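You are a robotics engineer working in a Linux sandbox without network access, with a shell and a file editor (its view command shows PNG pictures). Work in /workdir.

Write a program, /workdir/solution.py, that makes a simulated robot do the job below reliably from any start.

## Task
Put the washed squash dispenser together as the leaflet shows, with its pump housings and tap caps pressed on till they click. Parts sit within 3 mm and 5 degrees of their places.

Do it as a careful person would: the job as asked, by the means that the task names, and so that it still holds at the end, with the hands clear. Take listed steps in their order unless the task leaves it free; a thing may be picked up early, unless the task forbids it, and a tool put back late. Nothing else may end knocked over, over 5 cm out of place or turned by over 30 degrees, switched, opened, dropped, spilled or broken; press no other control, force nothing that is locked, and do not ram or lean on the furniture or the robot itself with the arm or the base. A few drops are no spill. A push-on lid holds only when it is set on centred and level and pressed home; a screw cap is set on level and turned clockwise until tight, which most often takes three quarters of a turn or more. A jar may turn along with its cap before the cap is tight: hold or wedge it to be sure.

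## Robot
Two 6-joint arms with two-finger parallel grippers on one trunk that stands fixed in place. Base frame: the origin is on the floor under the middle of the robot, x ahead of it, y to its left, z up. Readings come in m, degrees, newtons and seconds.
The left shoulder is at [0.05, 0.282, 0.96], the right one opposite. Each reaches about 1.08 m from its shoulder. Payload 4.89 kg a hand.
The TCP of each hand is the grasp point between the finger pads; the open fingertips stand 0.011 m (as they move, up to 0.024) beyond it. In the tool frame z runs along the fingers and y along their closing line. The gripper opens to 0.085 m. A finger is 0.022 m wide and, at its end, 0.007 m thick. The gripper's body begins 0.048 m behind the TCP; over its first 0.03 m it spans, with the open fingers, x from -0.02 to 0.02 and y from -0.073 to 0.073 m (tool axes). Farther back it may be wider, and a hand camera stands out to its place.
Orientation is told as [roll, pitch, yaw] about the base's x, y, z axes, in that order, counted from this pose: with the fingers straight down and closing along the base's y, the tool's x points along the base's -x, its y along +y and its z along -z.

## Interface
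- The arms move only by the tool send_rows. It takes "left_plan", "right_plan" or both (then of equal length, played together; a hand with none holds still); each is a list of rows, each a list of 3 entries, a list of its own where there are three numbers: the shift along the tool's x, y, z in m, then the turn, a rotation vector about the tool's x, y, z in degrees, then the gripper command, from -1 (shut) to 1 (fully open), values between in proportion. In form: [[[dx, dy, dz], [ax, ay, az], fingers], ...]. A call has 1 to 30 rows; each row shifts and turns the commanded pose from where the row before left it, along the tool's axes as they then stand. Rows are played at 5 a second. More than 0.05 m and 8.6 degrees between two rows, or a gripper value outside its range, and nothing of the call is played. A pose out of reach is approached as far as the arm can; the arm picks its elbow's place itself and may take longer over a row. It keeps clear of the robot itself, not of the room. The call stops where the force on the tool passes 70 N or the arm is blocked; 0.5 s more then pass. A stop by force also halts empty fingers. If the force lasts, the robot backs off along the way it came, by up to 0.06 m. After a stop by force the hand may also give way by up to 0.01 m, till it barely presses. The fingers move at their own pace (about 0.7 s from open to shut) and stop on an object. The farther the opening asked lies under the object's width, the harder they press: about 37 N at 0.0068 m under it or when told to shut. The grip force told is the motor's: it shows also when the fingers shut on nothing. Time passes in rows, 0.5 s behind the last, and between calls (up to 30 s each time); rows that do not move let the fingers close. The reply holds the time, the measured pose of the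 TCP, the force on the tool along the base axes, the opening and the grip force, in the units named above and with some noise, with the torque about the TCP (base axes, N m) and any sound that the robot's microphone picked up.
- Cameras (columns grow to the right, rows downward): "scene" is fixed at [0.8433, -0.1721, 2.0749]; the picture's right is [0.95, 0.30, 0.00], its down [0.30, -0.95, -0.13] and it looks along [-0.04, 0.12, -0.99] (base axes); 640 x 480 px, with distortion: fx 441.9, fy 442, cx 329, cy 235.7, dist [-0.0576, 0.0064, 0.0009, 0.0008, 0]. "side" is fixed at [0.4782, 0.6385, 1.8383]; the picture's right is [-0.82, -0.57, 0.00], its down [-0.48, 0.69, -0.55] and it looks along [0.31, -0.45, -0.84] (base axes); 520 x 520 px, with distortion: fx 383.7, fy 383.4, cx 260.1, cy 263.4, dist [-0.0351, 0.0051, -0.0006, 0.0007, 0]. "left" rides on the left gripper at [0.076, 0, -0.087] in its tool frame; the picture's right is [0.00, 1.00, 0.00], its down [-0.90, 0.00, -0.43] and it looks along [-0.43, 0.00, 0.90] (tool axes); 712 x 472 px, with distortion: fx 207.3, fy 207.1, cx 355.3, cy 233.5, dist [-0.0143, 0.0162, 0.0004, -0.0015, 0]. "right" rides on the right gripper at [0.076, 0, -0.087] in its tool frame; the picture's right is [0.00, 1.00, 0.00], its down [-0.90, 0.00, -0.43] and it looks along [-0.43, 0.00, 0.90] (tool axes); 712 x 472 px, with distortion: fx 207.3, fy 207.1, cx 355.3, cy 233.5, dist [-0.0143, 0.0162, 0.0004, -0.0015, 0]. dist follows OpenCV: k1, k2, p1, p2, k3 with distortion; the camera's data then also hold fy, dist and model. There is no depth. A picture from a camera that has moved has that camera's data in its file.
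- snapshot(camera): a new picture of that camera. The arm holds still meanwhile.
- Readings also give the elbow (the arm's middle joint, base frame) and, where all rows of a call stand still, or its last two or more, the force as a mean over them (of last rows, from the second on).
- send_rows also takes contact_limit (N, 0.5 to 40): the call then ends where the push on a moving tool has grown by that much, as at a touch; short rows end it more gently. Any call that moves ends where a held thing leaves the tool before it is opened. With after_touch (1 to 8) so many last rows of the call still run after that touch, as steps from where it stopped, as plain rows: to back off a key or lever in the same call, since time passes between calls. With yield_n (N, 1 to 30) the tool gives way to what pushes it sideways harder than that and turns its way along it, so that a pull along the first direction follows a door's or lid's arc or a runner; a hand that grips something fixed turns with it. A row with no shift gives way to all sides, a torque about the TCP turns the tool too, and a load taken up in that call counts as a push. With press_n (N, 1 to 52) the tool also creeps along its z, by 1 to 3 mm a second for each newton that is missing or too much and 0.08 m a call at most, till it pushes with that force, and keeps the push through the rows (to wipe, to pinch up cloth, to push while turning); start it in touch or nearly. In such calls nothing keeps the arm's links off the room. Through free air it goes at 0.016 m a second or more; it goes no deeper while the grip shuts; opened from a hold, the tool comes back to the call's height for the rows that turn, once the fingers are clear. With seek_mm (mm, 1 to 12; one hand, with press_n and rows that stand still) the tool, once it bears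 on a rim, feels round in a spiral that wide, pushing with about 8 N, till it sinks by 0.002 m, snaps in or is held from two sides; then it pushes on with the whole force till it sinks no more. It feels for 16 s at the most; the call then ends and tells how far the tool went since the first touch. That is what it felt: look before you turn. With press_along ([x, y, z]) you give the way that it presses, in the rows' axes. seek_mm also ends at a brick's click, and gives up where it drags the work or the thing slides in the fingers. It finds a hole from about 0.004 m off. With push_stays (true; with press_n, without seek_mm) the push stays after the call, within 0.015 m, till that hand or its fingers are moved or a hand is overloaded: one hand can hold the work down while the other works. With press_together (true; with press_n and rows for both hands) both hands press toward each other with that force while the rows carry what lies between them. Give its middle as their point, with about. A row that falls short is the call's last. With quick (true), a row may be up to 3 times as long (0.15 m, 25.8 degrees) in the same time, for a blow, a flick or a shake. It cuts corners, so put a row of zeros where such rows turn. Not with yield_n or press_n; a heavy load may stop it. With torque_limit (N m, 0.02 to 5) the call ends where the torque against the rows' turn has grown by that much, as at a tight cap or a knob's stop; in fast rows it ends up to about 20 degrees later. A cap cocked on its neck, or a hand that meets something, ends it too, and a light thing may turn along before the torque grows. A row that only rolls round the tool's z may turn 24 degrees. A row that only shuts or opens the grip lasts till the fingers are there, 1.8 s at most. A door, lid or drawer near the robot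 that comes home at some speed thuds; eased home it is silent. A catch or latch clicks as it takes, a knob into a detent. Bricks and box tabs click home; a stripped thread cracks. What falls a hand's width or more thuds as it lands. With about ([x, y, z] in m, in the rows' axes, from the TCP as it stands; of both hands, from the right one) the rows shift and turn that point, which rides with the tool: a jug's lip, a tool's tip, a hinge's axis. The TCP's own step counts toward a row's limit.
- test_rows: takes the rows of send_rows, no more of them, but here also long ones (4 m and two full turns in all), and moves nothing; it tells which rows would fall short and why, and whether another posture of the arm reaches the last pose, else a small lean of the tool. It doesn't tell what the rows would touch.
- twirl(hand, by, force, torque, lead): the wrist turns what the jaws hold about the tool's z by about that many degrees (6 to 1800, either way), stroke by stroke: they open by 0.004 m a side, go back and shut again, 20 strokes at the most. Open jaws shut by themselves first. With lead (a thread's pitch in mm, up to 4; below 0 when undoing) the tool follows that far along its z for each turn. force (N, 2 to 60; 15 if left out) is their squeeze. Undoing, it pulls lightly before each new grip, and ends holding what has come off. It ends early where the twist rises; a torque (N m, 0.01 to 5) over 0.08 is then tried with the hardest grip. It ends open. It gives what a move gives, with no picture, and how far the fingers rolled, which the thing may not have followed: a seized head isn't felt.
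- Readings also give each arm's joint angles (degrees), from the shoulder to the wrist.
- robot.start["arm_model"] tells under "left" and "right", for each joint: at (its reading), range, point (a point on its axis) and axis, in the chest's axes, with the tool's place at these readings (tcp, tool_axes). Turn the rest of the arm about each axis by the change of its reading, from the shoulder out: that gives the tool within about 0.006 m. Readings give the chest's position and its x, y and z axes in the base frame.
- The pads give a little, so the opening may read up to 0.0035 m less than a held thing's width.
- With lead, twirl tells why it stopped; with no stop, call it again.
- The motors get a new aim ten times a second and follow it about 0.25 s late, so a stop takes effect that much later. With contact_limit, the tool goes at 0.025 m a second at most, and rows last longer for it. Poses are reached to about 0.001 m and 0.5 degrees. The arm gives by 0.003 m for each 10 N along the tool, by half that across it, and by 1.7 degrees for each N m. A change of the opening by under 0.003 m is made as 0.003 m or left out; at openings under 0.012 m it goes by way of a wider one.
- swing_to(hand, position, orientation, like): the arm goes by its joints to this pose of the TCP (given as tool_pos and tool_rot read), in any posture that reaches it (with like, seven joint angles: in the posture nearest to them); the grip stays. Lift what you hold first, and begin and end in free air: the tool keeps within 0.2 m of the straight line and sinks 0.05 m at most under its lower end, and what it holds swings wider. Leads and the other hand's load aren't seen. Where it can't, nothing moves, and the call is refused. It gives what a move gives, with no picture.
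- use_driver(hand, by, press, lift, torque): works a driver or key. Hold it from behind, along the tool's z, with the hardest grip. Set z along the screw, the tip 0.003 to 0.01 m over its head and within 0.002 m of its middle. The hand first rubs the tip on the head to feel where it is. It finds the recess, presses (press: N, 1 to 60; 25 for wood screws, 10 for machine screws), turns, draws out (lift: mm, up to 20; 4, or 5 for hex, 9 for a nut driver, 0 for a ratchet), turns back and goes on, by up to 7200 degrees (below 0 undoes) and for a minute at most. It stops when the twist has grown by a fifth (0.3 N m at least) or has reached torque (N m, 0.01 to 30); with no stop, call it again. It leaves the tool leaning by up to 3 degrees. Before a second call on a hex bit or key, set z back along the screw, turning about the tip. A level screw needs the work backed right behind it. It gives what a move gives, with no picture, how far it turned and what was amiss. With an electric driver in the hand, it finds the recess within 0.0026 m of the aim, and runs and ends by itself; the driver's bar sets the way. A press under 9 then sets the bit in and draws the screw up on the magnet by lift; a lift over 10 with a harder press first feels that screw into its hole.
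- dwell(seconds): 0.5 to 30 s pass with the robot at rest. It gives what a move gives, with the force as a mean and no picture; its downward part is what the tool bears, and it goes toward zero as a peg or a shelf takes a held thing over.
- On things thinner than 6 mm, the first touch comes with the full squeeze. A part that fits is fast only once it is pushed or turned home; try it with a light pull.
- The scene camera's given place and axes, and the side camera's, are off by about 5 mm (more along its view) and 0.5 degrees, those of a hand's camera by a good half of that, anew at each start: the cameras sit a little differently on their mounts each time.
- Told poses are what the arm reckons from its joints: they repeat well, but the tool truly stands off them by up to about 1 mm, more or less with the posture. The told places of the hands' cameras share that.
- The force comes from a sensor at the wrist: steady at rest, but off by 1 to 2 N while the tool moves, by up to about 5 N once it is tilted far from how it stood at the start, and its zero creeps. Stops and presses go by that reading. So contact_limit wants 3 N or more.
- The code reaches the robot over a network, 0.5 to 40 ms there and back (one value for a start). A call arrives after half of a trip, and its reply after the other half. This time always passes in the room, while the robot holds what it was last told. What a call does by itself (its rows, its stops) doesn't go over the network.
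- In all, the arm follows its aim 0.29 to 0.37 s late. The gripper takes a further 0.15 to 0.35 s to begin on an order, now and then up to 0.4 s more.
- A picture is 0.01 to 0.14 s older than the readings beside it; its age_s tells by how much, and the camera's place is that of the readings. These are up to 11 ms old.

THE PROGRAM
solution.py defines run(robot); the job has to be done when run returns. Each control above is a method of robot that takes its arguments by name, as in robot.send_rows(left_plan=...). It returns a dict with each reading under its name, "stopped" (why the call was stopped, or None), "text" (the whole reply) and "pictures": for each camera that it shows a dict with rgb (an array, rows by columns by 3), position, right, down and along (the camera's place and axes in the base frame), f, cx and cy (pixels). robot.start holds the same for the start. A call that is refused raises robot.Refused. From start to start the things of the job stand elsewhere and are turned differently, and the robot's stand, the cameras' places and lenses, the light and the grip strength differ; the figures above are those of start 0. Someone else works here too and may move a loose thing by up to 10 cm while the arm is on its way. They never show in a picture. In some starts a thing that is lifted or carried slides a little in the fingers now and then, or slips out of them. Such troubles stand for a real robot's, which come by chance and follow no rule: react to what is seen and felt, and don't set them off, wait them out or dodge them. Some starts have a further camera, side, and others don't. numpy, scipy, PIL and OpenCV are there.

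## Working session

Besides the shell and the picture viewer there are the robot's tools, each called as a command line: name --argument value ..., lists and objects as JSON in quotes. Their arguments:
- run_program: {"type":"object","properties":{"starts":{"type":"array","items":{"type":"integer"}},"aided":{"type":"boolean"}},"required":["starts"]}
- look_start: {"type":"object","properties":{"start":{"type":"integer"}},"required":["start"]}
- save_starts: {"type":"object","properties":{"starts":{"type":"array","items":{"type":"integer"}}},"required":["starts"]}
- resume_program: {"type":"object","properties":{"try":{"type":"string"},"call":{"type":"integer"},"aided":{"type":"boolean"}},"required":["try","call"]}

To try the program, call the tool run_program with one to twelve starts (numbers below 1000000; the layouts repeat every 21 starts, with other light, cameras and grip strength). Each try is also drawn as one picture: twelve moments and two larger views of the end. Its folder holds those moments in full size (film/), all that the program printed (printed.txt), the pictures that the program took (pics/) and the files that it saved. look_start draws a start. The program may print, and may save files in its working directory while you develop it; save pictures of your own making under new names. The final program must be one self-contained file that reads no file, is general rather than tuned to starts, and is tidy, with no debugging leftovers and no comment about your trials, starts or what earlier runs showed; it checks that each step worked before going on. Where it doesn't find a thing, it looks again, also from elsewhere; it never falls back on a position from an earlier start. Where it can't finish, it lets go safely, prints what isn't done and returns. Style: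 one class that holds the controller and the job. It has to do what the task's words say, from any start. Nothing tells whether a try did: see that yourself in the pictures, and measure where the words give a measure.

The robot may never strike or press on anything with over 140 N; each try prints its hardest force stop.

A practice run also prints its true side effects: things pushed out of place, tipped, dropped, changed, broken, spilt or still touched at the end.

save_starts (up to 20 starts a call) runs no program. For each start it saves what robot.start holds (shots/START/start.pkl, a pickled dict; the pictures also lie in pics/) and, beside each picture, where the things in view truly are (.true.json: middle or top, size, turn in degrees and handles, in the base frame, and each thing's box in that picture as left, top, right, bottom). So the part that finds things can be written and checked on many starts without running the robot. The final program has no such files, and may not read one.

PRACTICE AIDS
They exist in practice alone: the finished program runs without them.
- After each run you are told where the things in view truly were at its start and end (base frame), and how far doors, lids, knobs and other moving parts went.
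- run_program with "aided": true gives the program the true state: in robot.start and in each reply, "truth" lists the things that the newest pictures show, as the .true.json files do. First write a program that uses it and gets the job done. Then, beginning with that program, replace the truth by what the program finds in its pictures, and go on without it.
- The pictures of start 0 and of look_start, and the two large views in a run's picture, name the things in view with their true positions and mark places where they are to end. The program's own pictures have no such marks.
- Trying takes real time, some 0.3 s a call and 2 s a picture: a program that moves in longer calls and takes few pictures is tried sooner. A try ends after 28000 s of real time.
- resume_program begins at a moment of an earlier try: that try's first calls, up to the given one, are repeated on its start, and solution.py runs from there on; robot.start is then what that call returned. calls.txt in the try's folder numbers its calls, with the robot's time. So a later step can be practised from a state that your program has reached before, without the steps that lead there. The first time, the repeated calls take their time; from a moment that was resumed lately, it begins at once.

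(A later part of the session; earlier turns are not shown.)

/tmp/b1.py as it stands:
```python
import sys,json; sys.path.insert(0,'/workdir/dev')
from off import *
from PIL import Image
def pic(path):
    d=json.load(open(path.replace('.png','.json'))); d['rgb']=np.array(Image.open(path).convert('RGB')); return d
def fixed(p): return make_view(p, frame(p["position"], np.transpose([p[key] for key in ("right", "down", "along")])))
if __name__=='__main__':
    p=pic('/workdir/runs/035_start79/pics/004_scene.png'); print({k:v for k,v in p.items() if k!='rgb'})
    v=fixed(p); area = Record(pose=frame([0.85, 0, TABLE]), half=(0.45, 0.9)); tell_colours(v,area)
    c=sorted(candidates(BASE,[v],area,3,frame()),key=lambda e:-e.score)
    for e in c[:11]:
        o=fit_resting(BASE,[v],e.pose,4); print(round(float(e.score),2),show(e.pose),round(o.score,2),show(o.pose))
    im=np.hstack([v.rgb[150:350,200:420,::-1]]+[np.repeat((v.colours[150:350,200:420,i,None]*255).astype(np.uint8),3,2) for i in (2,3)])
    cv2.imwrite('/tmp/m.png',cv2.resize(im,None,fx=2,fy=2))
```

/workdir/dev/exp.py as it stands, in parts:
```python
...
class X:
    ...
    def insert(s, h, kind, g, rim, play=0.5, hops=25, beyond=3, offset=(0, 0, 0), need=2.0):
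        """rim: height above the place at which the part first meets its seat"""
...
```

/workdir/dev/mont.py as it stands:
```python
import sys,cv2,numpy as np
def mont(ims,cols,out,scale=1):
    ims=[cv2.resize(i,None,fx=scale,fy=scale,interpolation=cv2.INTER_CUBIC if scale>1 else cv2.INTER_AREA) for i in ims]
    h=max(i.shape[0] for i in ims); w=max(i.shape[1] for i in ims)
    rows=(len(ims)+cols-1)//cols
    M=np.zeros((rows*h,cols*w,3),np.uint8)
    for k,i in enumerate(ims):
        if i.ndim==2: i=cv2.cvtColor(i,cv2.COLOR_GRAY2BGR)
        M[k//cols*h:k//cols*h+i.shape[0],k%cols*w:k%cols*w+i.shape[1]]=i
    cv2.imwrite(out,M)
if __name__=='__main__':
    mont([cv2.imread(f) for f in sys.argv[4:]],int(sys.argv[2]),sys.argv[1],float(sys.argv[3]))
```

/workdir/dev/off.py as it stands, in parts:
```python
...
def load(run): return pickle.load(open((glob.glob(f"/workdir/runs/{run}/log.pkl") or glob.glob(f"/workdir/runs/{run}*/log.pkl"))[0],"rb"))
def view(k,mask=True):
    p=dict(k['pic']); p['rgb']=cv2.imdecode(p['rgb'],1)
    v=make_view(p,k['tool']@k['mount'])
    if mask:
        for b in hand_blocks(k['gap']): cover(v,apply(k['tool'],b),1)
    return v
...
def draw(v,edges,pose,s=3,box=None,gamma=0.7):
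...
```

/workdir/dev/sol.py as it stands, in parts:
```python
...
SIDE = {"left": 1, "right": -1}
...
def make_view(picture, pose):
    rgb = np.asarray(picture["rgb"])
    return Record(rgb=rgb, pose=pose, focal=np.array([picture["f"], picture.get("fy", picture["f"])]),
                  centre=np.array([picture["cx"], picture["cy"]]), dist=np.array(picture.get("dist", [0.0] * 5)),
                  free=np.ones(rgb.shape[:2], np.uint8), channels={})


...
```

run_program --starts '[88,89,90,91,92,93,94,95,96,97,98,99]'

```text
start 88: the program ran to its end; ended at 1277 s after 741 calls; force stops 0; side effects: none; picture: runs/040_start88/film.png
truly, at the start (base frame, m): drip pan middle [0.667, -0.008, 0.751], turned -86.0 degrees; drip grid middle [0.643, 0.322, 0.755], turned 98.0 degrees; bowl seal middle [0.699, 0.485, 0.745], turned 154.0 degrees; pump bush middle [0.612, -0.199, 0.747], turned 33.0 degrees; impeller middle [0.738, -0.27, 0.746], turned -83.0 degrees; spray tube middle [0.669, -0.394, 0.777], turned -85.0 degrees; dispenser bowl middle [0.936, 0.272, 0.808], turned -99.0 degrees; tap piston middle [0.979, -0.43, 0.762], turned -172.0 degrees; bowl lid middle [0.896, 0.448, 0.755], turned -170.0 degrees; bowl seal middle [0.774, 0.304, 0.745], turned -95.0 degrees; pump bush middle [0.618, -0.351, 0.747], turned 76.0 degrees; impeller middle [0.728, -0.341, 0.746], turned -89.0 degrees; spray tube middle [0.673, -0.444, 0.777], turned -85.0 degrees; dispenser bowl middle [0.913, -0.275, 0.808], turned 67.0 degrees; tap piston middle [0.776, -0.4, 0.762], turned -174.0 degrees; bowl lid middle [0.833, -0.485, 0.755], turned 93.0 degrees
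truly, at the end (base frame, m): drip pan middle [0.768, 0.0, 0.763], turned -90.0 degrees; drip grid middle [0.768, 0.0, 0.771], turned -90.0 degrees; bowl seal middle [0.901, -0.063, 0.88], turned 115.0 degrees; pump bush middle [0.9, -0.063, 0.912], turned 50.0 degrees; impeller middle [0.9, -0.063, 0.911], turned -64.0 degrees; spray tube middle [0.9, -0.063, 0.958], turned -62.0 degrees; dispenser bowl middle [0.856, 0.063, 0.942], turned -90.0 degrees; tap piston middle [0.773, 0.063, 0.909], turned -139.0 degrees; bowl lid middle [0.88, 0.064, 1.018], turned 90.0 degrees; bowl seal middle [0.901, 0.063, 0.88], turned -115.0 degrees; pump bush middle [0.9, 0.063, 0.912], turned 109.0 degrees; impeller middle [0.9, 0.064, 0.911], turned -71.0 degrees; spray tube middle [0.9, 0.063, 0.958], turned -50.0 degrees; dispenser bowl middle [0.856, -0.064, 0.942], turned -90.0 degrees; tap piston middle [0.774, -0.064, 0.909], turned -144.0 degrees; bowl lid middle [0.88, -0.064, 1.018], turned -90.0 degrees
pan grid seal seal bush bush impe impe hous hous tube tube bowl bowl pist pist cap cap lid lid 1627s

start 89: the program ran to its end; ended at 1205 s after 708 calls; force stops 0; side effects: none; picture: runs/040_start89/film.png
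truly, at the start (base frame, m): drip pan middle [0.64, -0.087, 0.751], turned -90.0 degrees; drip grid middle [0.635, 0.367, 0.755], turned -94.0 degrees; bowl seal middle [0.769, 0.308, 0.745], turned 135.0 degrees; pump bush middle [0.791, -0.459, 0.747], turned -74.0 degrees; impeller middle [0.775, -0.372, 0.746], turned -114.0 degrees; spray tube middle [0.64, -0.459, 0.777], turned -88.0 degrees; dispenser bowl middle [0.886, 0.168, 0.808], turned -88.0 degrees; tap piston middle [0.701, -0.377, 0.762], turned 146.0 degrees; bowl lid middle [0.925, 0.395, 0.755], turned 55.0 degrees; bowl seal middle [0.775, 0.419, 0.745], turned -91.0 degrees; pump bush middle [0.767, -0.621, 0.747], turned 141.0 degrees; impeller middle [0.716, -0.48, 0.746], turned 100.0 degrees; spray tube middle [0.643, -0.509, 0.777], turned -88.0 degrees; dispenser bowl middle [0.919, -0.277, 0.808], turned -91.0 degrees; tap piston middle [1.083, -0.342, 0.762], turned -142.0 degrees; bowl lid middle [0.915, -0.487, 0.755], turned 84.0 degrees
truly, at the end (base frame, m): drip pan middle [0.768, -0.05, 0.763], turned -90.0 degrees; drip grid middle [0.769, -0.051, 0.771], turned 90.0 degrees; bowl seal middle [0.901, 0.013, 0.88], turned 114.0 degrees; pump bush middle [0.9, -0.113, 0.912], turned -47.0 degrees; impeller middle [0.899, -0.112, 0.911], turned -75.0 degrees; spray tube middle [0.9, -0.113, 0.958], turned -66.0 degrees; dispenser bowl middle [0.855, 0.013, 0.942], turned -90.0 degrees; tap piston middle [0.773, -0.113, 0.909], turned 168.0 degrees; bowl lid middle [0.88, 0.013, 1.018], turned -90.0 degrees; bowl seal middle [0.901, -0.113, 0.88], turned -132.0 degrees; impeller middle [0.9, 0.013, 0.911], turned -164.0 degrees; spray tube middle [0.9, 0.013, 0.958],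 turned -44.0 degrees; dispenser bowl middle [0.857, -0.113, 0.942], turned -90.0 degrees; tap piston middle [0.772, 0.014, 0.909], turned -121.0 degrees; bowl lid middle [0.881, -0.114, 1.018], turned 90.0 degrees; pump housing middle [0.9, 0.013, 0.92], turned 146.0 degrees
pan grid seal seal bush bush impe impe hous hous tube tube bowl bowl pist pist cap cap lid lid 1514s

start 90: the program ran to its end; ended at 1832 s after 1044 calls; force stops 0; side effects: none; picture: runs/040_start90/film.png
truly, at the start (base frame, m): drip pan middle [0.658, 0.014, 0.751], turned -93.0 degrees; drip grid middle [0.644, 0.251, 0.755], turned -81.0 degrees; bowl seal middle [0.688, 0.499, 0.745], turned 7.0 degrees; pump bush middle [0.595, 0.094, 0.747], turned 178.0 degrees; impeller middle [0.821, -0.262, 0.746], turned -170.0 degrees; spray tube middle [0.677, -0.419, 0.777], turned -98.0 degrees; dispenser bowl middle [0.859, 0.276, 0.808], turned 169.0 degrees; tap piston middle [0.746, -0.356, 0.762], turned -65.0 degrees; bowl lid middle [0.907, 0.478, 0.755], turned 111.0 degrees; bowl seal middle [1.043, 0.28, 0.745], turned 145.0 degrees; pump bush middle [0.63, -0.12, 0.747], turned -35.0 degrees; impeller middle [0.675, -0.287, 0.746], turned 155.0 degrees; spray tube middle [0.67, -0.468, 0.777], turned -98.0 degrees; dispenser bowl middle [0.981, -0.217, 0.808], turned -93.0 degrees; tap piston middle [0.628, -0.246, 0.762], turned -165.0 degrees; bowl lid middle [0.976, -0.391, 0.755], turned 174.0 degrees
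truly, at the end (base frame, m): drip pan middle [0.768, 0.0, 0.763], turned -90.0 degrees; drip grid middle [0.768, -0.001, 0.771], turned 90.0 degrees; bowl seal middle [0.901, -0.063, 0.88], turned -76.0 degrees; pump bush middle [0.9, 0.063, 0.912], turned 173.0 degrees; impeller middle [0.9, -0.063, 0.911], turned -164.0 degrees; spray tube middle [0.9, -0.063, 0.958], turned -68.0 degrees; dispenser bowl middle [0.857, 0.063, 0.942], turned -90.0 degrees; tap piston middle [0.774, 0.064, 0.909], turned -32.0 degrees; bowl lid middle [0.881, 0.063, 1.018], turned 90.0 degrees; bowl seal middle [0.901, 0.063, 0.88], turned 132.0 degrees; pump bush middle [0.9, -0.063, 0.912], turned -25.0 degrees; impeller middle [0.9, 0.063, 0.911], turned 176.0 degrees; spray tube middle [0.9, 0.063, 0.958], turned 68.0 degrees; dispenser bowl middle [0.856, -0.063, 0.942], turned -90.0 degrees; tap piston middle [0.774, -0.063, 0.909], turned -159.0 degrees; bowl lid middle [0.881, -0.065, 1.022], turned -92.0 degrees
trying again: the bowl seal slipped out of the fingers
trying again: the impeller is not between the fingers
trying again: the spray tube slipped out of the fingers
trying again: the dispenser bowl doesn't go in
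pan grid seal S seal bush bush impe impe hous hous tube S L tube bowl bowl12! bowl12! bowl pist pist cap cap lid lid3 2484s

start 91: the program ran to its end; ended at 1132 s after 648 calls; force stops 0; side effects: none; picture: runs/040_start91/film.png
truly, at the start (base frame, m): drip pan middle [0.636, 0.003, 0.751], turned -91.0 degrees; drip grid middle [0.637, 0.325, 0.755], turned -87.0 degrees; bowl seal middle [0.799, 0.487, 0.745], turned 171.0 degrees; pump bush middle [0.619, -0.175, 0.747], turned 80.0 degrees; impeller middle [0.692, -0.215, 0.746], turned -52.0 degrees; spray tube middle [0.67, -0.411, 0.777], turned -100.0 degrees; dispenser bowl middle [0.94, 0.245, 0.808], turned -93.0 degrees; tap piston middle [0.598, -0.339, 0.762], turned 144.0 degrees; bowl lid middle [0.967, 0.443, 0.755], turned 125.0 degrees; bowl seal middle [0.731, 0.381, 0.745], turned -12.0 degrees; pump bush middle [0.762, -0.361, 0.747], turned -31.0 degrees; impeller middle [0.775, -0.436, 0.746], turned 4.0 degrees; spray tube middle [0.661, -0.46, 0.777], turned -100.0 degrees; dispenser bowl middle [0.897, -0.251, 0.808], turned -88.0 degrees; tap piston middle [0.757, -0.488, 0.762], turned -49.0 degrees; bowl lid middle [0.891, -0.425, 0.755], turned -165.0 degrees
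truly, at the end (base frame, m): drip pan middle [0.769, -0.001, 0.763], turned -90.0 degrees; drip grid middle [0.769, 0.0, 0.771], turned 90.0 degrees; bowl seal middle [0.901, -0.063, 0.88], turned 124.0 degrees; pump bush middle [0.9, -0.063, 0.912], turned 92.0 degrees; impeller middle [0.9, -0.063, 0.911], turned -39.0 degrees; spray tube middle [0.9, -0.063, 0.958], turned -74.0 degrees; dispenser bowl middle [0.856, 0.063, 0.942], turned -90.0 degrees; tap piston middle [0.773, -0.063, 0.909], turned 167.0 degrees; bowl lid middle [0.88, 0.064, 1.018], turned 90.0 degrees; bowl seal middle [0.901, 0.063, 0.88], turned -25.0 degrees; impeller middle [0.9, 0.063, 0.911], turned 61.0 degrees; spray tube middle [0.9, 0.063, 0.958], turned -60.0 degrees; dispenser bowl middle [0.856, -0.063, 0.942], turned -90.0 degrees; tap piston middle [0.773, 0.064, 0.909], turned -10.0 degrees; bowl lid middle [0.88, -0.063, 1.018], turned -90.0 degrees; pump housing middle [0.9, 0.063, 0.92], turned -114.0 degrees
pan grid seal seal bush bush impe impe hous hous tube tube bowl bowl pist pist cap cap lid lid 1408s

start 92: the program ran to its end; ended at 1618 s after 914 calls; force stops 0; side effects: none; picture: runs/040_start92/film.png
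truly, at the start (base frame, m): drip pan middle [0.668, 0.044, 0.751], turned -85.0 degrees; drip grid middle [0.651, 0.348, 0.755], turned -84.0 degrees; bowl seal middle [0.771, 0.538, 0.745], turned 5.0 degrees; pump bush middle [0.771, -0.3, 0.747], turned 177.0 degrees; impeller middle [0.656, -0.255, 0.746], turned 7.0 degrees; spray tube middle [0.652, -0.345, 0.777], turned -89.0 degrees; dispenser bowl middle [0.921, 0.289, 0.808], turned -84.0 degrees; tap piston middle [0.632, -0.159, 0.762], turned -33.0 degrees; bowl lid middle [0.93, 0.518, 0.755], turned 27.0 degrees; bowl seal middle [0.755, 0.37, 0.745], turned -91.0 degrees; pump bush middle [0.707, -0.45, 0.747], turned -117.0 degrees; impeller middle [1.038, -0.321, 0.746], turned -52.0 degrees; spray tube middle [0.654, -0.395, 0.777], turned -89.0 degrees; dispenser bowl middle [0.914, -0.173, 0.808], turned -97.0 degrees; tap piston middle [0.846, -0.281, 0.762], turned 38.0 degrees; bowl lid middle [0.831, -0.419, 0.755], turned 70.0 degrees
truly, at the end (base frame, m): drip pan middle [0.768, 0.05, 0.763], turned -90.0 degrees; drip grid middle [0.768, 0.05, 0.771], turned 90.0 degrees; bowl seal middle [0.901, -0.013, 0.88], turned -33.0 degrees; impeller middle [0.9, -0.013, 0.911], turned 15.0 degrees; spray tube middle [0.9, -0.013, 0.958], turned -58.0 degrees; dispenser bowl middle [0.856, 0.113, 0.942], turned -90.0 degrees; tap piston middle [0.773, -0.013, 0.909], turned -21.0 degrees; bowl lid middle [0.881, 0.114, 1.018], turned 90.0 degrees; bowl seal middle [0.901, 0.113, 0.88], turned -106.0 degrees; impeller middle [0.9, 0.113, 0.911], turned -25.0 degrees; spray tube middle [0.9, 0.113, 0.958], turned -44.0 degrees; dispenser bowl middle [0.856, -0.013, 0.942], turned -90.0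 degrees; tap piston middle [0.774, 0.114, 0.909], turned 66.0 degrees; bowl lid middle [0.88, -0.014, 1.018], turned -90.0 degrees; pump housing middle [0.9, 0.113, 0.92], turned -140.0 degrees; tap cap middle [0.773, 0.113, 0.928], turned 106.0 degrees
trying again: the pump bush slipped out of the fingers
trying again: the bowl lid isn't where it was
trying again: the bowl lid doesn't go in
pan grid seal seal S L bush bush impe impe hous hous tube tube bowl bowl pist pist cap cap lid lid12! lid12! lid 2117s

start 93: the program ran to its end; ended at 1029 s after 524 calls; force stops 0; side effects: none; picture: runs/040_start93/film.png
truly, at the start (base frame, m): drip pan middle [0.66, 0.045, 0.751], turned -99.0 degrees; drip grid middle [0.624, 0.307, 0.755], turned 81.0 degrees; bowl seal middle [0.844, 0.496, 0.745], turned -161.0 degrees; pump bush middle [0.618, -0.093, 0.747], turned 56.0 degrees; impeller middle [0.676, -0.139, 0.746], turned 102.0 degrees; spray tube middle [0.628, -0.387, 0.777], turned -84.0 degrees; dispenser bowl middle [0.892, 0.23, 0.808], turned -97.0 degrees; tap piston middle [0.721, -0.559, 0.762], turned 96.0 degrees; bowl lid middle [0.933, 0.386, 0.755], turned -89.0 degrees; bowl seal middle [0.75, 0.442, 0.745], turned -119.0 degrees; pump bush middle [0.657, -0.308, 0.747], turned 116.0 degrees; impeller middle [0.723, -0.469, 0.746], turned 47.0 degrees; spray tube middle [0.633, -0.436, 0.777], turned -84.0 degrees; dispenser bowl middle [0.864, -0.22, 0.808], turned -84.0 degrees; tap piston middle [0.666, -0.269, 0.762], turned -123.0 degrees; bowl lid middle [0.943, -0.433, 0.755], turned -108.0 degrees
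truly, at the end (base frame, m): drip pan middle [0.769, 0.001, 0.763], turned -90.0 degrees; drip grid middle [0.684, 0.488, 0.755], turned 60.0 degrees; bowl seal middle [0.844, 0.496, 0.745], turned -161.0 degrees; pump bush middle [0.618, -0.093, 0.747], turned 56.0 degrees; impeller middle [0.676, -0.139, 0.746], turned 102.0 degrees; spray tube middle [0.628, -0.387, 0.777], turned -84.0 degrees; dispenser bowl middle [0.892, 0.23, 0.808], turned -97.0 degrees; tap piston middle [0.721, -0.559, 0.762], turned 96.0 degrees; bowl lid middle [0.933, 0.386, 0.755], turned -89.0 degrees; bowl seal middle [0.75, 0.442, 0.745], turned -119.0 degrees; pump bush middle [0.657, -0.308, 0.747], turned 116.0 degrees; impeller middle [0.723, -0.469, 0.746], turned 47.0 degrees; spray tube middle [0.633, -0.436, 0.777], turned -84.0 degrees; dispenser bowl middle [0.864, -0.22, 0.808], turned -84.0 degrees; tap piston middle [0.666, -0.269, 0.762], turned -123.0 degrees; bowl lid middle [0.943, -0.433, 0.755], turned -108.0 degrees
trying again: the drip grid isn't where it was
stopped: the drip grid couldn't be fitted; not done: drip grid, bowl seal, bowl seal, pump bush, pump bush, impeller, impeller, pump housing, pump housing, spray tube, spray tube, dispenser bowl, dispenser bowl, tap piston, tap piston, tap cap, tap cap, bowl lid, bowl lid
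pan9 L L L L L L L L L L L L L L L 1092s

start 94: the program ran to its end; ended at 1224 s after 709 calls; force stops 0; side effects: none; picture: runs/040_start94/film.png
truly, at the start (base frame, m): drip pan middle [0.665, -0.018, 0.751], turned -90.0 degrees; drip grid middle [0.658, 0.305, 0.755], turned -90.0 degrees; bowl seal middle [0.731, 0.479, 0.745], turned 141.0 degrees; pump bush middle [0.841, -0.452, 0.747], turned -61.0 degrees; impeller middle [0.667, -0.203, 0.746], turned -107.0 degrees; spray tube middle [0.653, -0.375, 0.777], turned -87.0 degrees; dispenser bowl middle [0.943, 0.257, 0.808], turned -96.0 degrees; tap piston middle [0.63, -0.479, 0.762], turned -145.0 degrees; bowl lid middle [0.939, 0.437, 0.755], turned -173.0 degrees; bowl seal middle [0.786, 0.281, 0.745], turned -180.0 degrees; pump bush middle [0.781, -0.533, 0.747], turned 164.0 degrees; impeller middle [0.72, -0.386, 0.746], turned -107.0 degrees; spray tube middle [0.656, -0.425, 0.777], turned -87.0 degrees; dispenser bowl middle [0.884, -0.255, 0.808], turned -93.0 degrees; tap piston middle [0.702, -0.451, 0.762], turned 77.0 degrees; bowl lid middle [0.977, -0.458, 0.755], turned 66.0 degrees
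truly, at the end (base frame, m): drip pan middle [0.769, 0.0, 0.763], turned -90.0 degrees; drip grid middle [0.768, -0.001, 0.771], turned 90.0 degrees; bowl seal middle [0.901, -0.063, 0.88], turned 95.0 degrees; pump bush middle [0.9, -0.063, 0.912], turned -31.0 degrees; impeller middle [0.9, -0.063, 0.911], turned -103.0 degrees; spray tube middle [0.9, -0.063, 0.958], turned -70.0 degrees; dispenser bowl middle [0.857, 0.062, 0.942], turned -90.0 degrees; tap piston middle [0.774, 0.063, 0.909], turned -104.0 degrees; bowl lid middle [0.881, 0.062, 1.018], turned -90.0 degrees; bowl seal middle [0.901, 0.062, 0.88], turned 165.0 degrees; pump bush middle [0.9, 0.063, 0.912], turned -127.0 degrees; impeller middle [0.9, 0.063, 0.911], turned 2.0 degrees; spray tube middle [0.9, 0.063, 0.958], turned -39.0 degrees; dispenser bowl middle [0.856, -0.063, 0.942], turned -90.0 degrees; tap piston middle [0.773, -0.064, 0.909], turned 113.0 degrees; bowl lid middle [0.881, -0.063, 1.018], turned 90.0 degrees
pan grid seal seal bush bush impe impe hous hous tube tube bowl bowl pist pist cap cap lid lid 1622s

start 95: the program ran to its end; ended at 1407 s after 847 calls; force stops 0; side effects: none; picture: runs/040_start95/film.png
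truly, at the start (base frame, m): drip pan middle [0.65, -0.039, 0.751], turned 108.0 degrees; drip grid middle [0.648, 0.281, 0.755], turned -86.0 degrees; bowl seal middle [0.828, 0.532, 0.745], turned 150.0 degrees; pump bush middle [0.746, -0.541, 0.747], turned -18.0 degrees; impeller middle [0.728, -0.204, 0.746], turned 151.0 degrees; spray tube middle [0.641, -0.307, 0.777], turned -89.0 degrees; dispenser bowl middle [0.87, 0.23, 0.808], turned -90.0 degrees; tap piston middle [0.772, -0.343, 0.762], turned -143.0 degrees; bowl lid middle [0.987, 0.437, 0.755], turned 165.0 degrees; bowl seal middle [0.661, 0.451, 0.745], turned 128.0 degrees; pump bush middle [0.835, -0.348, 0.747], turned -146.0 degrees; impeller middle [0.771, -0.396, 0.746], turned -56.0 degrees; spray tube middle [0.641, -0.357, 0.777], turned -89.0 degrees; dispenser bowl middle [0.993, -0.243, 0.808], turned -92.0 degrees; tap piston middle [0.737, -0.458, 0.762], turned 77.0 degrees; bowl lid middle [0.982, -0.451, 0.755], turned -141.0 degrees
truly, at the end (base frame, m): drip pan middle [0.768, 0.0, 0.763], turned -90.0 degrees; drip grid middle [0.768, 0.0, 0.771], turned 90.0 degrees; bowl seal middle [0.901, 0.063, 0.88], turned 120.0 degrees; impeller middle [0.9, -0.063, 0.911], turned 161.0 degrees; spray tube middle [0.9, -0.063, 0.958], turned -58.0 degrees; dispenser bowl middle [0.856, 0.063, 0.942], turned -90.0 degrees; tap piston middle [0.774, -0.064, 0.909], turned -120.0 degrees; bowl lid middle [0.881, 0.063, 1.018], turned 90.0 degrees; bowl seal middle [0.901, -0.063, 0.88], turned 93.0 degrees; impeller middle [0.9, 0.063, 0.911], turned 24.0 degrees; spray tube middle [0.9, 0.063, 0.958], turned -62.0 degrees; dispenser bowl middle [0.856, -0.063, 0.942],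 turned -90.0 degrees; tap piston middle [0.774, 0.063, 0.909], turned 121.0 degrees; bowl lid middle [0.881, -0.064, 1.018], turned -90.0 degrees; pump housing middle [0.9, 0.063, 0.92], turned 44.0 degrees; tap cap middle [0.773, 0.063, 0.928], turned -150.0 degrees
trying again: the drip grid is not between the fingers
pan grid seal seal bush bush impe impe hous hous tube tube bowl bowl pist pist cap cap lid lid 1921s

start 96: the program ran to its end; ended at 1256 s after 738 calls; force stops 0; side effects: none; picture: runs/040_start96/film.png
truly, at the start (base frame, m): drip pan middle [0.653, 0.017, 0.751], turned -85.0 degrees; drip grid middle [0.625, 0.32, 0.755], turned 96.0 degrees; bowl seal middle [0.682, 0.518, 0.745], turned -24.0 degrees; pump bush middle [0.826, -0.407, 0.747], turned -60.0 degrees; impeller middle [0.783, -0.348, 0.746], turned 162.0 degrees; spray tube middle [0.633, -0.378, 0.777], turned -88.0 degrees; dispenser bowl middle [0.924, 0.249, 0.808], turned -102.0 degrees; tap piston middle [0.707, -0.481, 0.762], turned 16.0 degrees; bowl lid middle [0.914, 0.476, 0.755], turned -166.0 degrees; bowl seal middle [0.722, 0.376, 0.745], turned -149.0 degrees; pump bush middle [0.771, -0.232, 0.747], turned 149.0 degrees; impeller middle [0.755, -0.548, 0.746], turned 124.0 degrees; spray tube middle [0.634, -0.428, 0.777], turned -88.0 degrees; dispenser bowl middle [0.988, -0.232, 0.808], turned 97.0 degrees; tap piston middle [0.638, -0.265, 0.762], turned 119.0 degrees; bowl lid middle [0.953, -0.461, 0.755], turned -108.0 degrees
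truly, at the end (base frame, m): drip pan middle [0.768, 0.0, 0.763], turned -90.0 degrees; drip grid middle [0.767, 0.0, 0.771], turned -90.0 degrees; bowl seal middle [0.901, -0.063, 0.88], turned -65.0 degrees; impeller middle [0.9, -0.063, 0.911], turned -179.0 degrees; spray tube middle [0.9, -0.063, 0.958], turned -65.0 degrees; dispenser bowl middle [0.856, 0.063, 0.942], turned -91.0 degrees; tap piston middle [0.774, 0.064, 0.909], turned 57.0 degrees; bowl lid middle [0.881, 0.064, 1.018], turned 89.0 degrees; bowl seal middle [0.901, 0.063, 0.88], turned -167.0 degrees; pump bush middle [0.9, -0.063, 0.912], turned 156.0 degrees; impeller middle [0.9, 0.063, 0.911], turned -164.0 degrees; spray tube middle [0.9, 0.063, 0.958], turned -34.0 degrees; dispenser bowl middle [0.856, -0.063, 0.942], turned -91.0 degrees; tap piston middle [0.773, -0.062, 0.909], turned 141.0 degrees; bowl lid middle [0.88, -0.064, 1.018], turned -91.0 degrees; pump housing middle [0.9, 0.063, 0.92], turned 112.0 degrees
pan grid seal seal bush bush impe impe hous hous tube tube bowl bowl pist pist cap cap lid lid 1646s

start 97: the program ran to its end; ended at 5666 s after 2371 calls; force stops 0; side effects: none; picture: runs/040_start97/film.png
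truly, at the start (base frame, m): drip pan middle [0.677, 0.061, 0.751], turned -94.0 degrees; drip grid middle [0.645, 0.516, 0.755], turned -78.0 degrees; bowl seal middle [0.746, 0.463, 0.745], turned -96.0 degrees; pump bush middle [0.655, -0.152, 0.747], turned 164.0 degrees; impeller middle [0.713, -0.213, 0.746], turned -153.0 degrees; spray tube middle [0.641, -0.333, 0.777], turned -92.0 degrees; dispenser bowl middle [0.889, 0.297, 0.808], turned 69.0 degrees; tap piston middle [0.677, -0.282, 0.762], turned -159.0 degrees; bowl lid middle [0.9, 0.513, 0.755], turned -97.0 degrees; bowl seal middle [0.75, 0.598, 0.745], turned -12.0 degrees; pump bush middle [0.864, -0.332, 0.747], turned 43.0 degrees; impeller middle [0.669, -0.467, 0.746], turned 31.0 degrees; spray tube middle [0.64, -0.383, 0.777], turned -92.0 degrees; dispenser bowl middle [0.874, -0.205, 0.808], turned -92.0 degrees; tap piston middle [0.635, -0.09, 0.762], turned 110.0 degrees; bowl lid middle [1.01, -0.449, 0.755], turned 55.0 degrees
truly, at the end (base frame, m): drip pan middle [0.769, 0.05, 0.763], turned -90.0 degrees; drip grid middle [0.769, 0.049, 0.771], turned 90.0 degrees; bowl seal middle [0.901, 0.113, 0.88], turned -126.0 degrees; pump bush middle [0.9, -0.013, 0.912], turned 171.0 degrees; impeller middle [0.9, -0.013, 0.911], turned -143.0 degrees; spray tube middle [0.9, -0.013, 0.958], turned -58.0 degrees; dispenser bowl middle [0.856, 0.112, 0.942], turned -90.0 degrees; tap piston middle [0.774, 0.111, 0.909], turned -135.0 degrees; bowl lid middle [0.881, 0.112, 1.018], turned 90.0 degrees; bowl seal middle [0.901, -0.013, 0.88], turned -75.0 degrees; pump bush middle [0.901, 0.113, 0.912], turned 74.0 degrees; impeller middle [0.901, 0.113, 0.911], turned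 -99.0 degrees; spray tube middle [0.9, 0.113, 0.958], turned -75.0 degrees; dispenser bowl middle [0.856, -0.014, 0.942], turned -90.0 degrees; tap piston middle [0.773, -0.014, 0.909], turned 117.0 degrees; bowl lid middle [0.88, -0.015, 1.018], turned 90.0 degrees
trying again: the drip pan slipped out of the fingers
trying again: the drip pan doesn't go in
trying again: the drip pan slipped out of the fingers
trying again: the drip pan slipped out of the fingers
trying again: the drip pan doesn't go in
trying again: the drip pan is not between the fingers
trying again: the drip grid doesn't go in
trying again: the spray tube isn't where it was
trying again: the spray tube isn't where it was
trying again: no hand gets the spray tube to its place
S pan12! pan12! pan S L L L L S pan12! pan11 L L pan ? grid12! grid12! grid2 seal seal bush bush impe impe hous hous L L L L tube tube bowl bowl pist pist cap cap lid lid 6435s

start 98: the program ran to its end; ended at 2596 s after 1095 calls; force stops 0; side effects: none; picture: runs/040_start98/film.png
truly, at the start (base frame, m): drip pan middle [0.569, -0.352, 0.751], turned -143.0 degrees; drip grid middle [0.765, -0.13, 0.755], turned -132.0 degrees; bowl seal middle [1.001, -0.1, 0.745], turned 95.0 degrees; pump bush middle [0.395, -0.533, 0.747], turned 175.0 degrees; impeller middle [0.321, -0.564, 0.746], turned -3.0 degrees; spray tube middle [0.292, -0.681, 0.777], turned -124.0 degrees; dispenser bowl middle [0.925, -0.39, 0.808], turned -132.0 degrees; tap piston middle [0.237, -0.651, 0.762], turned 113.0 degrees; bowl lid middle [1.058, -0.264, 0.755], turned 11.0 degrees; bowl seal middle [0.91, -0.169, 0.745], turned -165.0 degrees; pump bush middle [0.333, -0.818, 0.747], turned -9.0 degrees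; impeller middle [0.355, -0.75, 0.746], turned 47.0 degrees; spray tube middle [0.265, -0.723, 0.777], turned -124.0 degrees; dispenser bowl middle [0.579, -0.688, 0.808], turned -136.0 degrees; tap piston middle [0.411, -0.572, 0.762], turned 94.0 degrees; bowl lid middle [0.464, -0.797, 0.755], turned -129.0 degrees
truly, at the end (base frame, m): drip pan middle [0.648, -0.436, 0.763], turned -135.0 degrees; drip grid middle [0.647, -0.436, 0.771], turned -135.0 degrees; bowl seal middle [0.697, -0.575, 0.88], turned 68.0 degrees; pump bush middle [0.698, -0.575, 0.912], turned 131.0 degrees; impeller middle [0.698, -0.574, 0.911], turned 17.0 degrees; spray tube middle [0.698, -0.575, 0.958], turned -90.0 degrees; dispenser bowl middle [0.951, -0.394, 0.797], turned -134.0 degrees; tap piston middle [0.237, -0.651, 0.762], turned 113.0 degrees; bowl lid middle [1.155, -0.288, 0.755], turned 11.0 degrees; bowl seal middle [0.787, -0.486, 0.88], turned 171.0 degrees; impeller middle [0.788, -0.485, 0.911], turned 112.0 degrees; spray tube middle [0.787, -0.486, 0.958], turned -76.0 degrees; dispenser bowl middle [0.666, -0.543, 0.942], turned -135.0 degrees; tap piston middle [0.411, -0.572, 0.762], turned 94.0 degrees; bowl lid middle [0.464, -0.797, 0.755], turned -129.0 degrees; pump housing middle [0.787, -0.486, 0.92], turned 72.0 degrees
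trying again: the dispenser bowl slipped out of the fingers
trying again: the dispenser bowl slipped out of the fingers
trying again: the dispenser bowl is not to be seen
trying again: the dispenser bowl is not to be seen
trying again: the dispenser bowl is not to be seen
trying again: the dispenser bowl is not to be seen
stopped: the dispenser bowl is not to be seen; not done: dispenser bowl, tap piston, tap piston, tap cap, tap cap, bowl lid, bowl lid
pan ? grid3 seal seal bush bush impe impe hous hous tube tube bowl S S 3559s

start 99: the program ran to its end; ended at 2112 s after 1186 calls; force stops 0; side effects: none; picture: runs/040_start99/film.png
truly, at the start (base frame, m): drip pan middle [0.663, 0.003, 0.751], turned 96.0 degrees; drip grid middle [0.631, 0.333, 0.755], turned -87.0 degrees; bowl seal middle [0.738, 0.516, 0.745], turned -130.0 degrees; pump bush middle [0.742, -0.257, 0.747], turned -100.0 degrees; impeller middle [0.822, -0.412, 0.746], turned 96.0 degrees; spray tube middle [0.668, -0.388, 0.777], turned -96.0 degrees; dispenser bowl middle [0.906, 0.228, 0.808], turned -95.0 degrees; tap piston middle [0.596, -0.035, 0.762], turned 106.0 degrees; bowl lid middle [0.97, 0.408, 0.755], turned -166.0 degrees; bowl seal middle [0.786, 0.356, 0.745], turned 59.0 degrees; pump bush middle [0.697, -0.135, 0.747], turned 170.0 degrees; impeller middle [0.817, -0.294, 0.746], turned -114.0 degrees; spray tube middle [0.663, -0.438, 0.777], turned -96.0 degrees; dispenser bowl middle [0.971, -0.228, 0.808], turned -90.0 degrees; tap piston middle [0.695, -0.319, 0.762], turned -33.0 degrees; bowl lid middle [1.049, -0.423, 0.755], turned -62.0 degrees
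truly, at the end (base frame, m): drip pan middle [0.768, 0.0, 0.763], turned 90.0 degrees; drip grid middle [0.769, 0.0, 0.771], turned 91.0 degrees; bowl seal middle [0.901, -0.063, 0.88], turned -171.0 degrees; pump bush middle [0.9, -0.063, 0.912], turned -90.0 degrees; impeller middle [0.899, 0.063, 0.911], turned 135.0 degrees; spray tube middle [0.9, -0.063, 0.958], turned -71.0 degrees; dispenser bowl middle [0.856, 0.063, 0.942], turned -91.0 degrees; tap piston middle [0.774, -0.063, 0.909], turned 98.0 degrees; bowl lid middle [0.882, -0.063, 1.018], turned -90.0 degrees; bowl seal middle [0.9, 0.063, 0.88], turned 48.0 degrees; pump bush middle [0.9, 0.063, 0.912], turned -167.0 degrees; impeller middle [0.899, -0.063, 0.911], turned -162.0 degrees; spray tube middle [0.9, 0.063, 0.958], turned -46.0 degrees; dispenser bowl middle [0.856, -0.063, 0.942], turned -90.0 degrees; tap piston middle [0.773, 0.064, 0.909], turned -10.0 degrees; bowl lid middle [0.88, 0.063, 1.018], turned -90.0 degrees
trying again: the drip pan isn't where it was
trying again: the impeller slipped out of the fingers
trying again: the impeller slipped out of the fingers
trying again: the tap cap slipped out of the fingers
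trying again: the tap cap slipped out of the fingers
trying again: the bowl lid slipped out of the fingers
pan grid7 seal seal bush bush S S impe impe hous hous tube tube bowl12! bowl2 bowl pist pist S L S L cap cap lid2 S lid 2642s
```

```bash
cd /workdir; tail -32 runs/040_start90/notes.txt | cut -c1-200
```

```text
   fit fitted 0.07/6 d [0. 0.5 0.1] [-1. -0. -0.]
   fit fitted 0.20/17 d [-0.1 2.6 -0.5] [2.1 0.2 0.3]
   fit fitted 0.31/27 d [-0. -3.2 0.4] [-1.2 0.1 0.1]
   fit fitted 0.15/13 d [-0. 1.1 -0.1] [-0.2 0. 0.2]
   fit fitted 0.22/19 d [-0.1 0.5 -0.3] [1.4 0.2 0.3]
   fit fitted 0.13/11 d [ 0. -3. 0.5] [-2.3 -0.1 -0.1]
   fit fitted 0.17/15 d [-0. -0.4 -0. ] [-0.1 0.1 0.2]
   fit fitted 0.20/17 d [-0. 0.4 -0. ] [-0.2 0.2 0.5]
   lower #1024 touch [-0.1 -0.5  4.1] F [0.5 0.5 1.8]
   press press_home False 4 steps [-0.6 -0.2  2.6] F [ 2.1  0.2 11.3]
   look 221 
   fit fitted 0.38/32 d [-0.1 -1.9 0. ] [ 1. 0.2 -0.2]
   fit fitted 0.31/26 d [-0. 2.3 -0.3] [1.1 0.1 1. ]
   fit fitted 0.58/49 d [ 0.3 -0. 1.3] [-0.6 -0.8 0.7]
   fit fitted 0.22/18 d [-0.1 -1.1 0.1] [-0.2 0.2 -0.1]
   fit fitted 0.29/25 d [-0. -0. -0.] [0.4 0.1 1. ]
   fit fitted 0.41/35 d [ 0. -3.4 0.4] [-1.1 -0. 0. ]
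   fit fitted 0.18/15 d [-0.1 -2.4 0.1] [-0. 0.2 0. ]
   fit fitted 0.29/25 d [-0.1 -1.7 0.1] [-0.6 0.2 0.2]
   fit fitted 0.11/9 d [-0.1 0.3 -0.1] [-1.3 0.3 0.8]
   fit fitted 0.20/17 d [ 0. 2.5 -0.2] [ 2. -0.1 0.2]
   fit fitted 0.29/25 d [-0. -3.7 0.4] [-1.4 0.1 0.2]
   fit fitted 0.08/7 d [-0.1 -0. -0.1] [-0.3 0.2 0.6]
   fit fitted 0.22/19 d [-0. 0.6 -0.1] [1.3 0.1 0. ]
   fit fitted 0.15/13 d [ 0. -2.7 0.4] [-1.7 -0. 0. ]
   fit fitted 0.14/12 d [-0. -0.6 -0. ] [-0. 0. 0.]
   fit fitted 0.18/15 d [-0. 0.2 0. ] [-0.3 0.2 0.4]
   lower #1033 touch [-0.4  0.1  2.7] F [-0.6  0.3  1.8]
   press press_home False 3 steps [-0.8  0.4  2.3] F [ 1.1  3.1 12. ]
   look 222 
   look 223  |0.86 [0.4 2. 3.8] [ 3.6 0. -1.2] |0.69 [0.9 0.4 6.1] [-0.1 0.1 -0.9] |0.16 [ 1.3 -0.1 18.6] [-0. 0.4 0.5] |0.47 [-1.7 0. 3.9] [ 0.8 -2.8 0.4] |0.64 [1.2 0.3 6. ] [-0.1 -0.3 -0.4]
   placed bowl lid True 
```

```bash
cd /workdir && grep -v "find \|fit fitted" runs/040_start93/notes.txt | sed -n 3,62p | cut -c1-170
```

```text
== #54 t=136 drip pan left cost 2.1 lean 40 w3 from [634.5 -56.8 777.1] roll 160 to [ 758.7 -103.2  788.9] roll 153  0.0s
   look 24 
   fit look_before 1.00/90 d [ 2.1 -1.1 0.4] [-0. 0. 0.1]
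== #57 t=179 drip pan left cost 1.4 lean 40 w3 from [632.7 -55.4 777.5] roll 160 to [ 758.7 -103.2  788.9] roll 153  0.0s
   route 7 rows 0.1s
   grip 2.9 40.8N
   look 25 
   look 26 
   look 27 
   fit line_up 0.65/13 d [ 0. -0.5 0.1] [-0. 0. 0.3]
   lower #71 touch [0.1 0.6 8.1] F [0.2 0.4 1.3]
   press feel_in False 1 steps [0.2 0.5 8.1] F [-0.8  0.3  4.5]
   lower #75 touch [-1.1 -0.4  7.3] F [-1.  -0.3  0.2]
   press feel_in False 2 steps [-1.2 -0.2  6.1] F [-1.8  0.9  5.7]
   lower #81 touch [ 0.5 -0.5  7.3] F [-0.1 -0.4  1.7]
   press feel_in False 1 steps [ 0.5 -0.6  7.1] F [-0.2 -0.6  4.7]
   lower #85 touch [-0.7  0.8  6.7] F [-0.2  0.2  0.3]
   press feel_in False 1 steps [-1.2  0.9  6. ] F [-1.8  0.6  3.9]
   lower #90 touch [ 0.2 -0.6  6.5] F [-1.6 -0.2 -0.2]
   press feel_in False 2 steps [-0.5 -0.2  5.6] F [-2.   1.5  3.4]
   lower #95 touch [-0.4  0.1  7.4] F [-0.4 -0.1  1. ]
   press feel_in False 1 steps [-0.4  0.7  7.3] F [-0.6  0.   4.8]
   lower #100 touch [1.  0.3 7.6] F [ 0.1 -0.3  2.3]
   press feel_in False 1 steps [0.9 0.2 7.6] F [-0.5  0.1  5. ]
   lower #105 touch [-1.5 -0.7  6.8] F [-1.2  0.8  1. ]
   press feel_in False 1 steps [-1.6 -0.6  6.6] F [-0.6  1.   3.2]
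   lower #110 touch [-1.7  1.2  5.6] F [-2.2  0.6 -0.6]
   press feel_in True 2 steps [-1.5  1.2  3.2] F [-0.1  0.3  0.3]
   press press_home True 2 steps [-1.7  1.7  1. ] F [ 0.2 -0.4  4.1]
   look 28 
   look 29  |0.38 [ 2.5 2.6 -5.2] [ 3.6 -0.5 -0.9] |0.45 [ 2.6 -0.9 5.5] [ 0.2 0.2 -0. ] |0.44 [ 2.3 -2. 9. ] [-1.3 0. -0.1]
   placed drip pan True 
== #121 t=266 drip grid left cost 2.9 lean 32 w14 from [631.3 306.6 787.9] roll 7 to [760.8  -1.  802.7] roll 158  0.0s
   look 30 
   fit look_before 0.38/32 d [-1.1 0.1 0.7] [0. 0. 0.]
PRINT trying again: the drip grid isn't where it was
   examine drip grid [-278. 306.9 0.9] [ 0. -0. 171.8] look 39
   look 39 
   look 40 
   look 41 
   examined 0.78 [-277.4 307.4 4.5] [ 0.6 3.5 171.5] tilt 4 None
   examine tap piston [-233.1 -275.2 0.1] [-0. 0. -0.] look 42
   look 42 
   look 43 
   look 44 
   examined 0.51 [-233.5 -268.5 -0.1] [ -0. -0. -153.8] tilt 0 None
== #158 t=360 drip grid left cost 7.2 lean 29 w14 from [628.6 307.4 791.5] roll 8 to [688.2 486.3 786.6] roll 36 SETDOWN 0.1s
   examine drip grid [-277.4 307.4 4.5] [ 0.6 3.5 171.5] look 45
   look 45 
   look 46 
   look 47 
   examined 0.77 [-277.4 307.5 4.5] [ 0.7 3.3 171.5] tilt 3 None
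== #165 t=381 drip grid left cost 7.2 lean 29 w14 from [628.7 307.5 791.4] roll 8 to [688.2 486.3 786.6] roll 36 SETDOWN 0.2s
   route 11 rows 0.2s
   grip 14.1 45.8N
   look 48 
   lower #174 touch  F [-0.6  0.3 -0.2]
   examine drip grid [-220. 490. 0.] [ 0. 0. 150.] look 49
   look 49 
   look 50 
```

```bash
cd /workdir && cat dev/v.py | head -20; head -48 runs/040_start93/notes.txt | grep find | cut -c1-110 | head -30; cat > /tmp/p3.py <<'EOF'
import sys; sys.path.insert(0,'/workdir/dev')
from off import *
log=load('040_start93')
ims=[view(log[i]).rgb[...,::-1] for i in (1,5,26,30)]
cv2.imwrite('/tmp/m.png',np.vstack([np.hstack(ims[:2]),np.hstack(ims[2:])]))
EOF
python3 /tmp/p3.py
```

```text
import sys; sys.path.insert(0,'/workdir/dev')
from off import *
log=load(sys.argv[1])
ims=[]
for i in map(int,sys.argv[3:]):
    v=view(log[i]); im=(255*(v.rgb[:,:,::-1]/255.)**0.7).astype(np.uint8).copy()
    cv2.putText(im,str(i),(5,20),0,0.7,(0,255,255),2); ims.append(im)
n=int(sys.argv[2]); ims+= [ims[0]*0]*(-len(ims)%n)
cv2.imwrite('/tmp/m.png',np.vstack([np.hstack(ims[i:i+n]) for i in range(0,len(ims),n)]))
   find dispenser bowl 0.47@909,-214,6 0.17@937,225,-6
   find bowl lid 0.90@943,-432,162 0.55@933,386,1
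   find drip pan 0.53@660,43,171
   find drip grid 0.61@624,309,172
   find pump housing 0.57@744,-385,-0 0.47@735,292,-0
   find spray tube 0.48@634,-435,-0 0.48@628,-386,-0
   find rack 0.72@632,-412,11
   find bowl seal 0.63@750,442,-0 0.59@844,497,-0
   find tap cap 0.71@729,209,-0 0.59@656,-205,-0
   find impeller 0.80@723,-468,-0 0.66@676,-138,-0
   find tap piston 0.42@721,-558,-0 0.20@667,-277,-0
   find pump bush 0.53@657,-307,-0 0.51@619,-93,-0
   find dispenser bowl 0.17@937,224,-6
   find tap piston 0.18@667,-277,-0
   find dispenser bowl 0.44@909,-214,6 0.24@937,224,-6
   find bowl lid 0.85@943,-432,162 0.60@933,386,1
   find drip pan 0.56@661,44,171
   find drip grid 0.53@624,308,172
   find pump housing 0.52@735,292,-0 0.50@744,-385,-0
   find spray tube 0.49@633,-435,-0 0.48@628,-386,-0
   find rack 0.73@632,-412,11
   find bowl seal 0.60@750,442,-0 0.58@844,497,-0
   find tap cap 0.69@728,209,-0 0.57@656,-204,-0
   find impeller 0.67@723,-468,-0 0.61@676,-138,-0
   find tap piston 0.34@721,-558,-0 0.16@666,-268,-0
   find pump bush 0.53@657,-307,-0 0.49@618,-93,-0
   find dispenser bowl 0.24@937,224,-6
   find tap piston 0.34@721,-558,-0 0.16@666,-268,-0
   find dispenser bowl 0.24@937,224,-6
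   find tap piston 0.16@666,-268,-0
```

View /tmp/m.png

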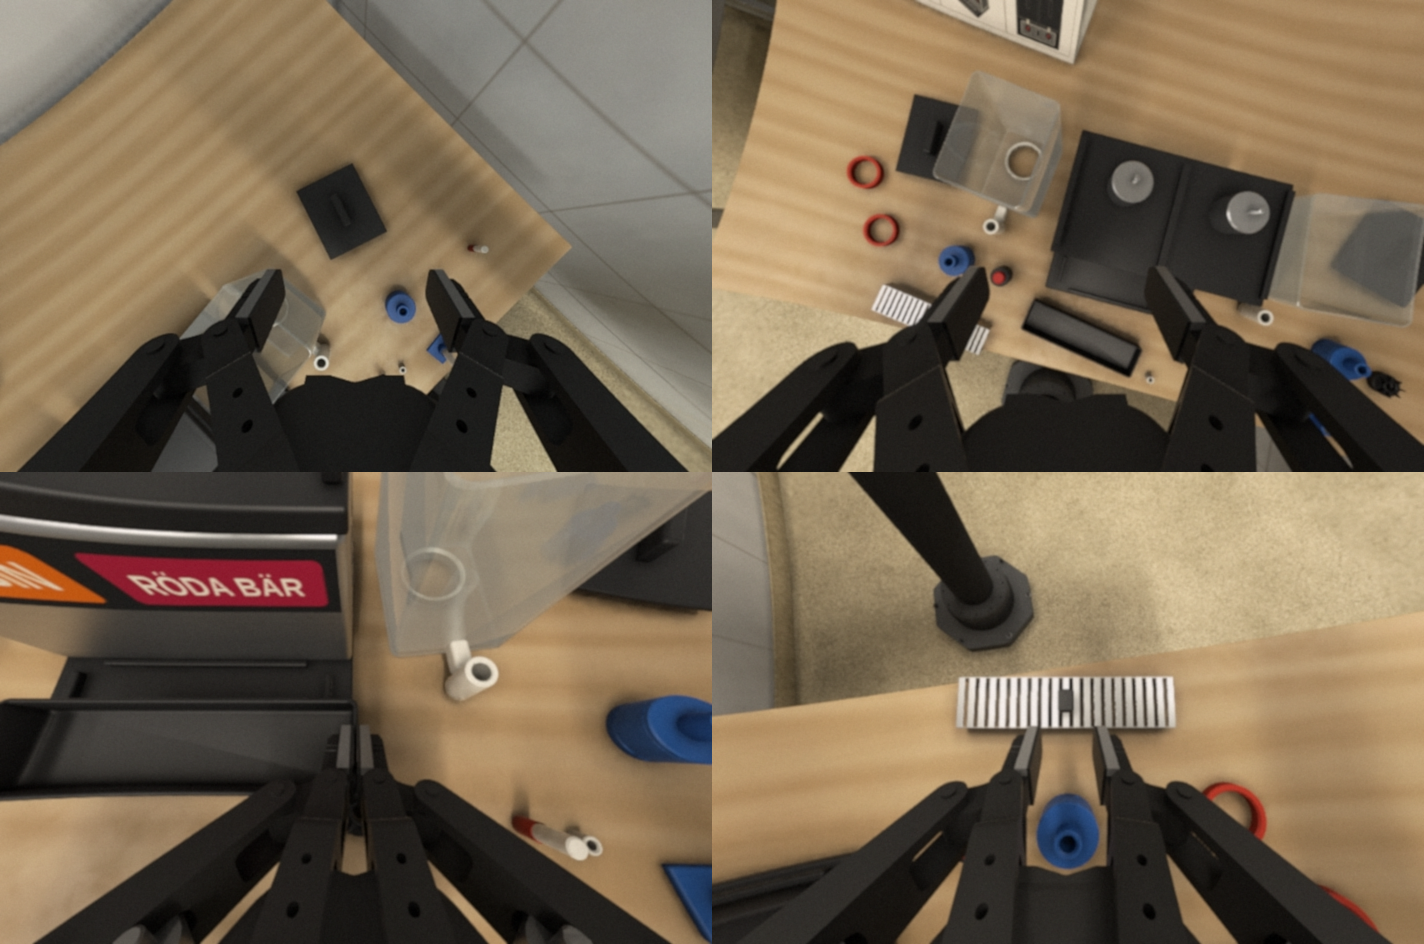

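```bash
cd /workdir && for d in runs/040_*; do echo ${d: -2} $(head -2 $d/notes.txt | sed 's/   fit camera_mount//'); done; cat > /tmp/p4.py <<'EOF'
import sys; sys.path.insert(0,'/tmp')
from b1 import *
ims=[]
log=load('040_start93')
for h in SIDE:
    p=pic(f'/workdir/runs/040_start93/pics/000_{h}.png'); v=make_view(p,log[0]['mounts'][h])
    ims.append(draw(v,gripper_edges,np.eye(4),2,(0,240,712,472),0.5))
cv2.imwrite('/tmp/m.png',np.vstack(ims))
EOF
python3 /tmp/p4.py
```

```text
88 0.89/173 d [ 1.5 -5.4 -3.7] [ 0.1 0.1 -0.1] 0.92/181 d [ 2.4 0.6 -0.6] [-0.1 0.1 0.1]
89 0.89/175 d [-2.3 -1. -3.1] [-0.1 0.1 0.1] 0.91/178 d [ 4.8 0.7 -3.6] [ 0. -0.1 0.2]
90 0.84/165 d [ 0.9 0.9 -4.4] [ 0. 0. -0.] 0.94/184 d [-4.1 3.8 5.6] [ 0.1 0. -0.1]
91 0.90/177 d [-1.1 -2.4 2.8] [-0. -0.1 0.3] 0.86/169 d [ 1.7 -2.2 4.7] [ 0.1 0.2 -0.1]
92 0.86/168 d [-0.8 0.7 2.5] [-0. -0.2 -0.2] 0.91/178 d [-1. 0.9 1.7] [-0.1 0.1 -0. ]
93 0.33/65 d [ 6.1 -0.2 -4.2] [ 0. -0.3 0.1] 0.85/167 d [-2.2 -0.2 0.1] [-0. -0.2 0.1]
94 0.89/174 d [ 1.5 -1.5 0.3] [ 0.2 0. -0. ] 0.85/166 d [-3.4 0.6 1.4] [ 0. 0.1 -0.3]
95 0.85/166 d [ 0.6 1.4 -4.1] [ 0.2 -0.2 -0.2] 0.92/180 d [-2.4 0.4 3.5] [ 0.2 -0. 0.1]
96 0.86/168 d [-2.9 1.7 -2.7] [ 0.1 -0.2 0. ] 0.88/172 d [ 4.3 2.3 -3. ] [-0. -0.2 0.1]
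97 0.93/180 d [ 4.3 1.1 -6.2] [ 0.1 -0.2 -0. ] 0.63/118 d [ 2.1 1.8 -6.7] [-0.1 -0.3 -0.5]
98 0.97/175 d [ 2.1 3.4 -7.7] [0.1 0.1 0.1] 0.92/181 d [-0.5 0.2 0.2] [ 0. -0.1 0. ]
99 0.87/170 d [-0.5 -0.4 7.4] [ 0.1 -0.2 -0.1] 0.84/157 d [ 2.8 -1.1 -7.2] [ 0.1 -0.1 -0. ]
```

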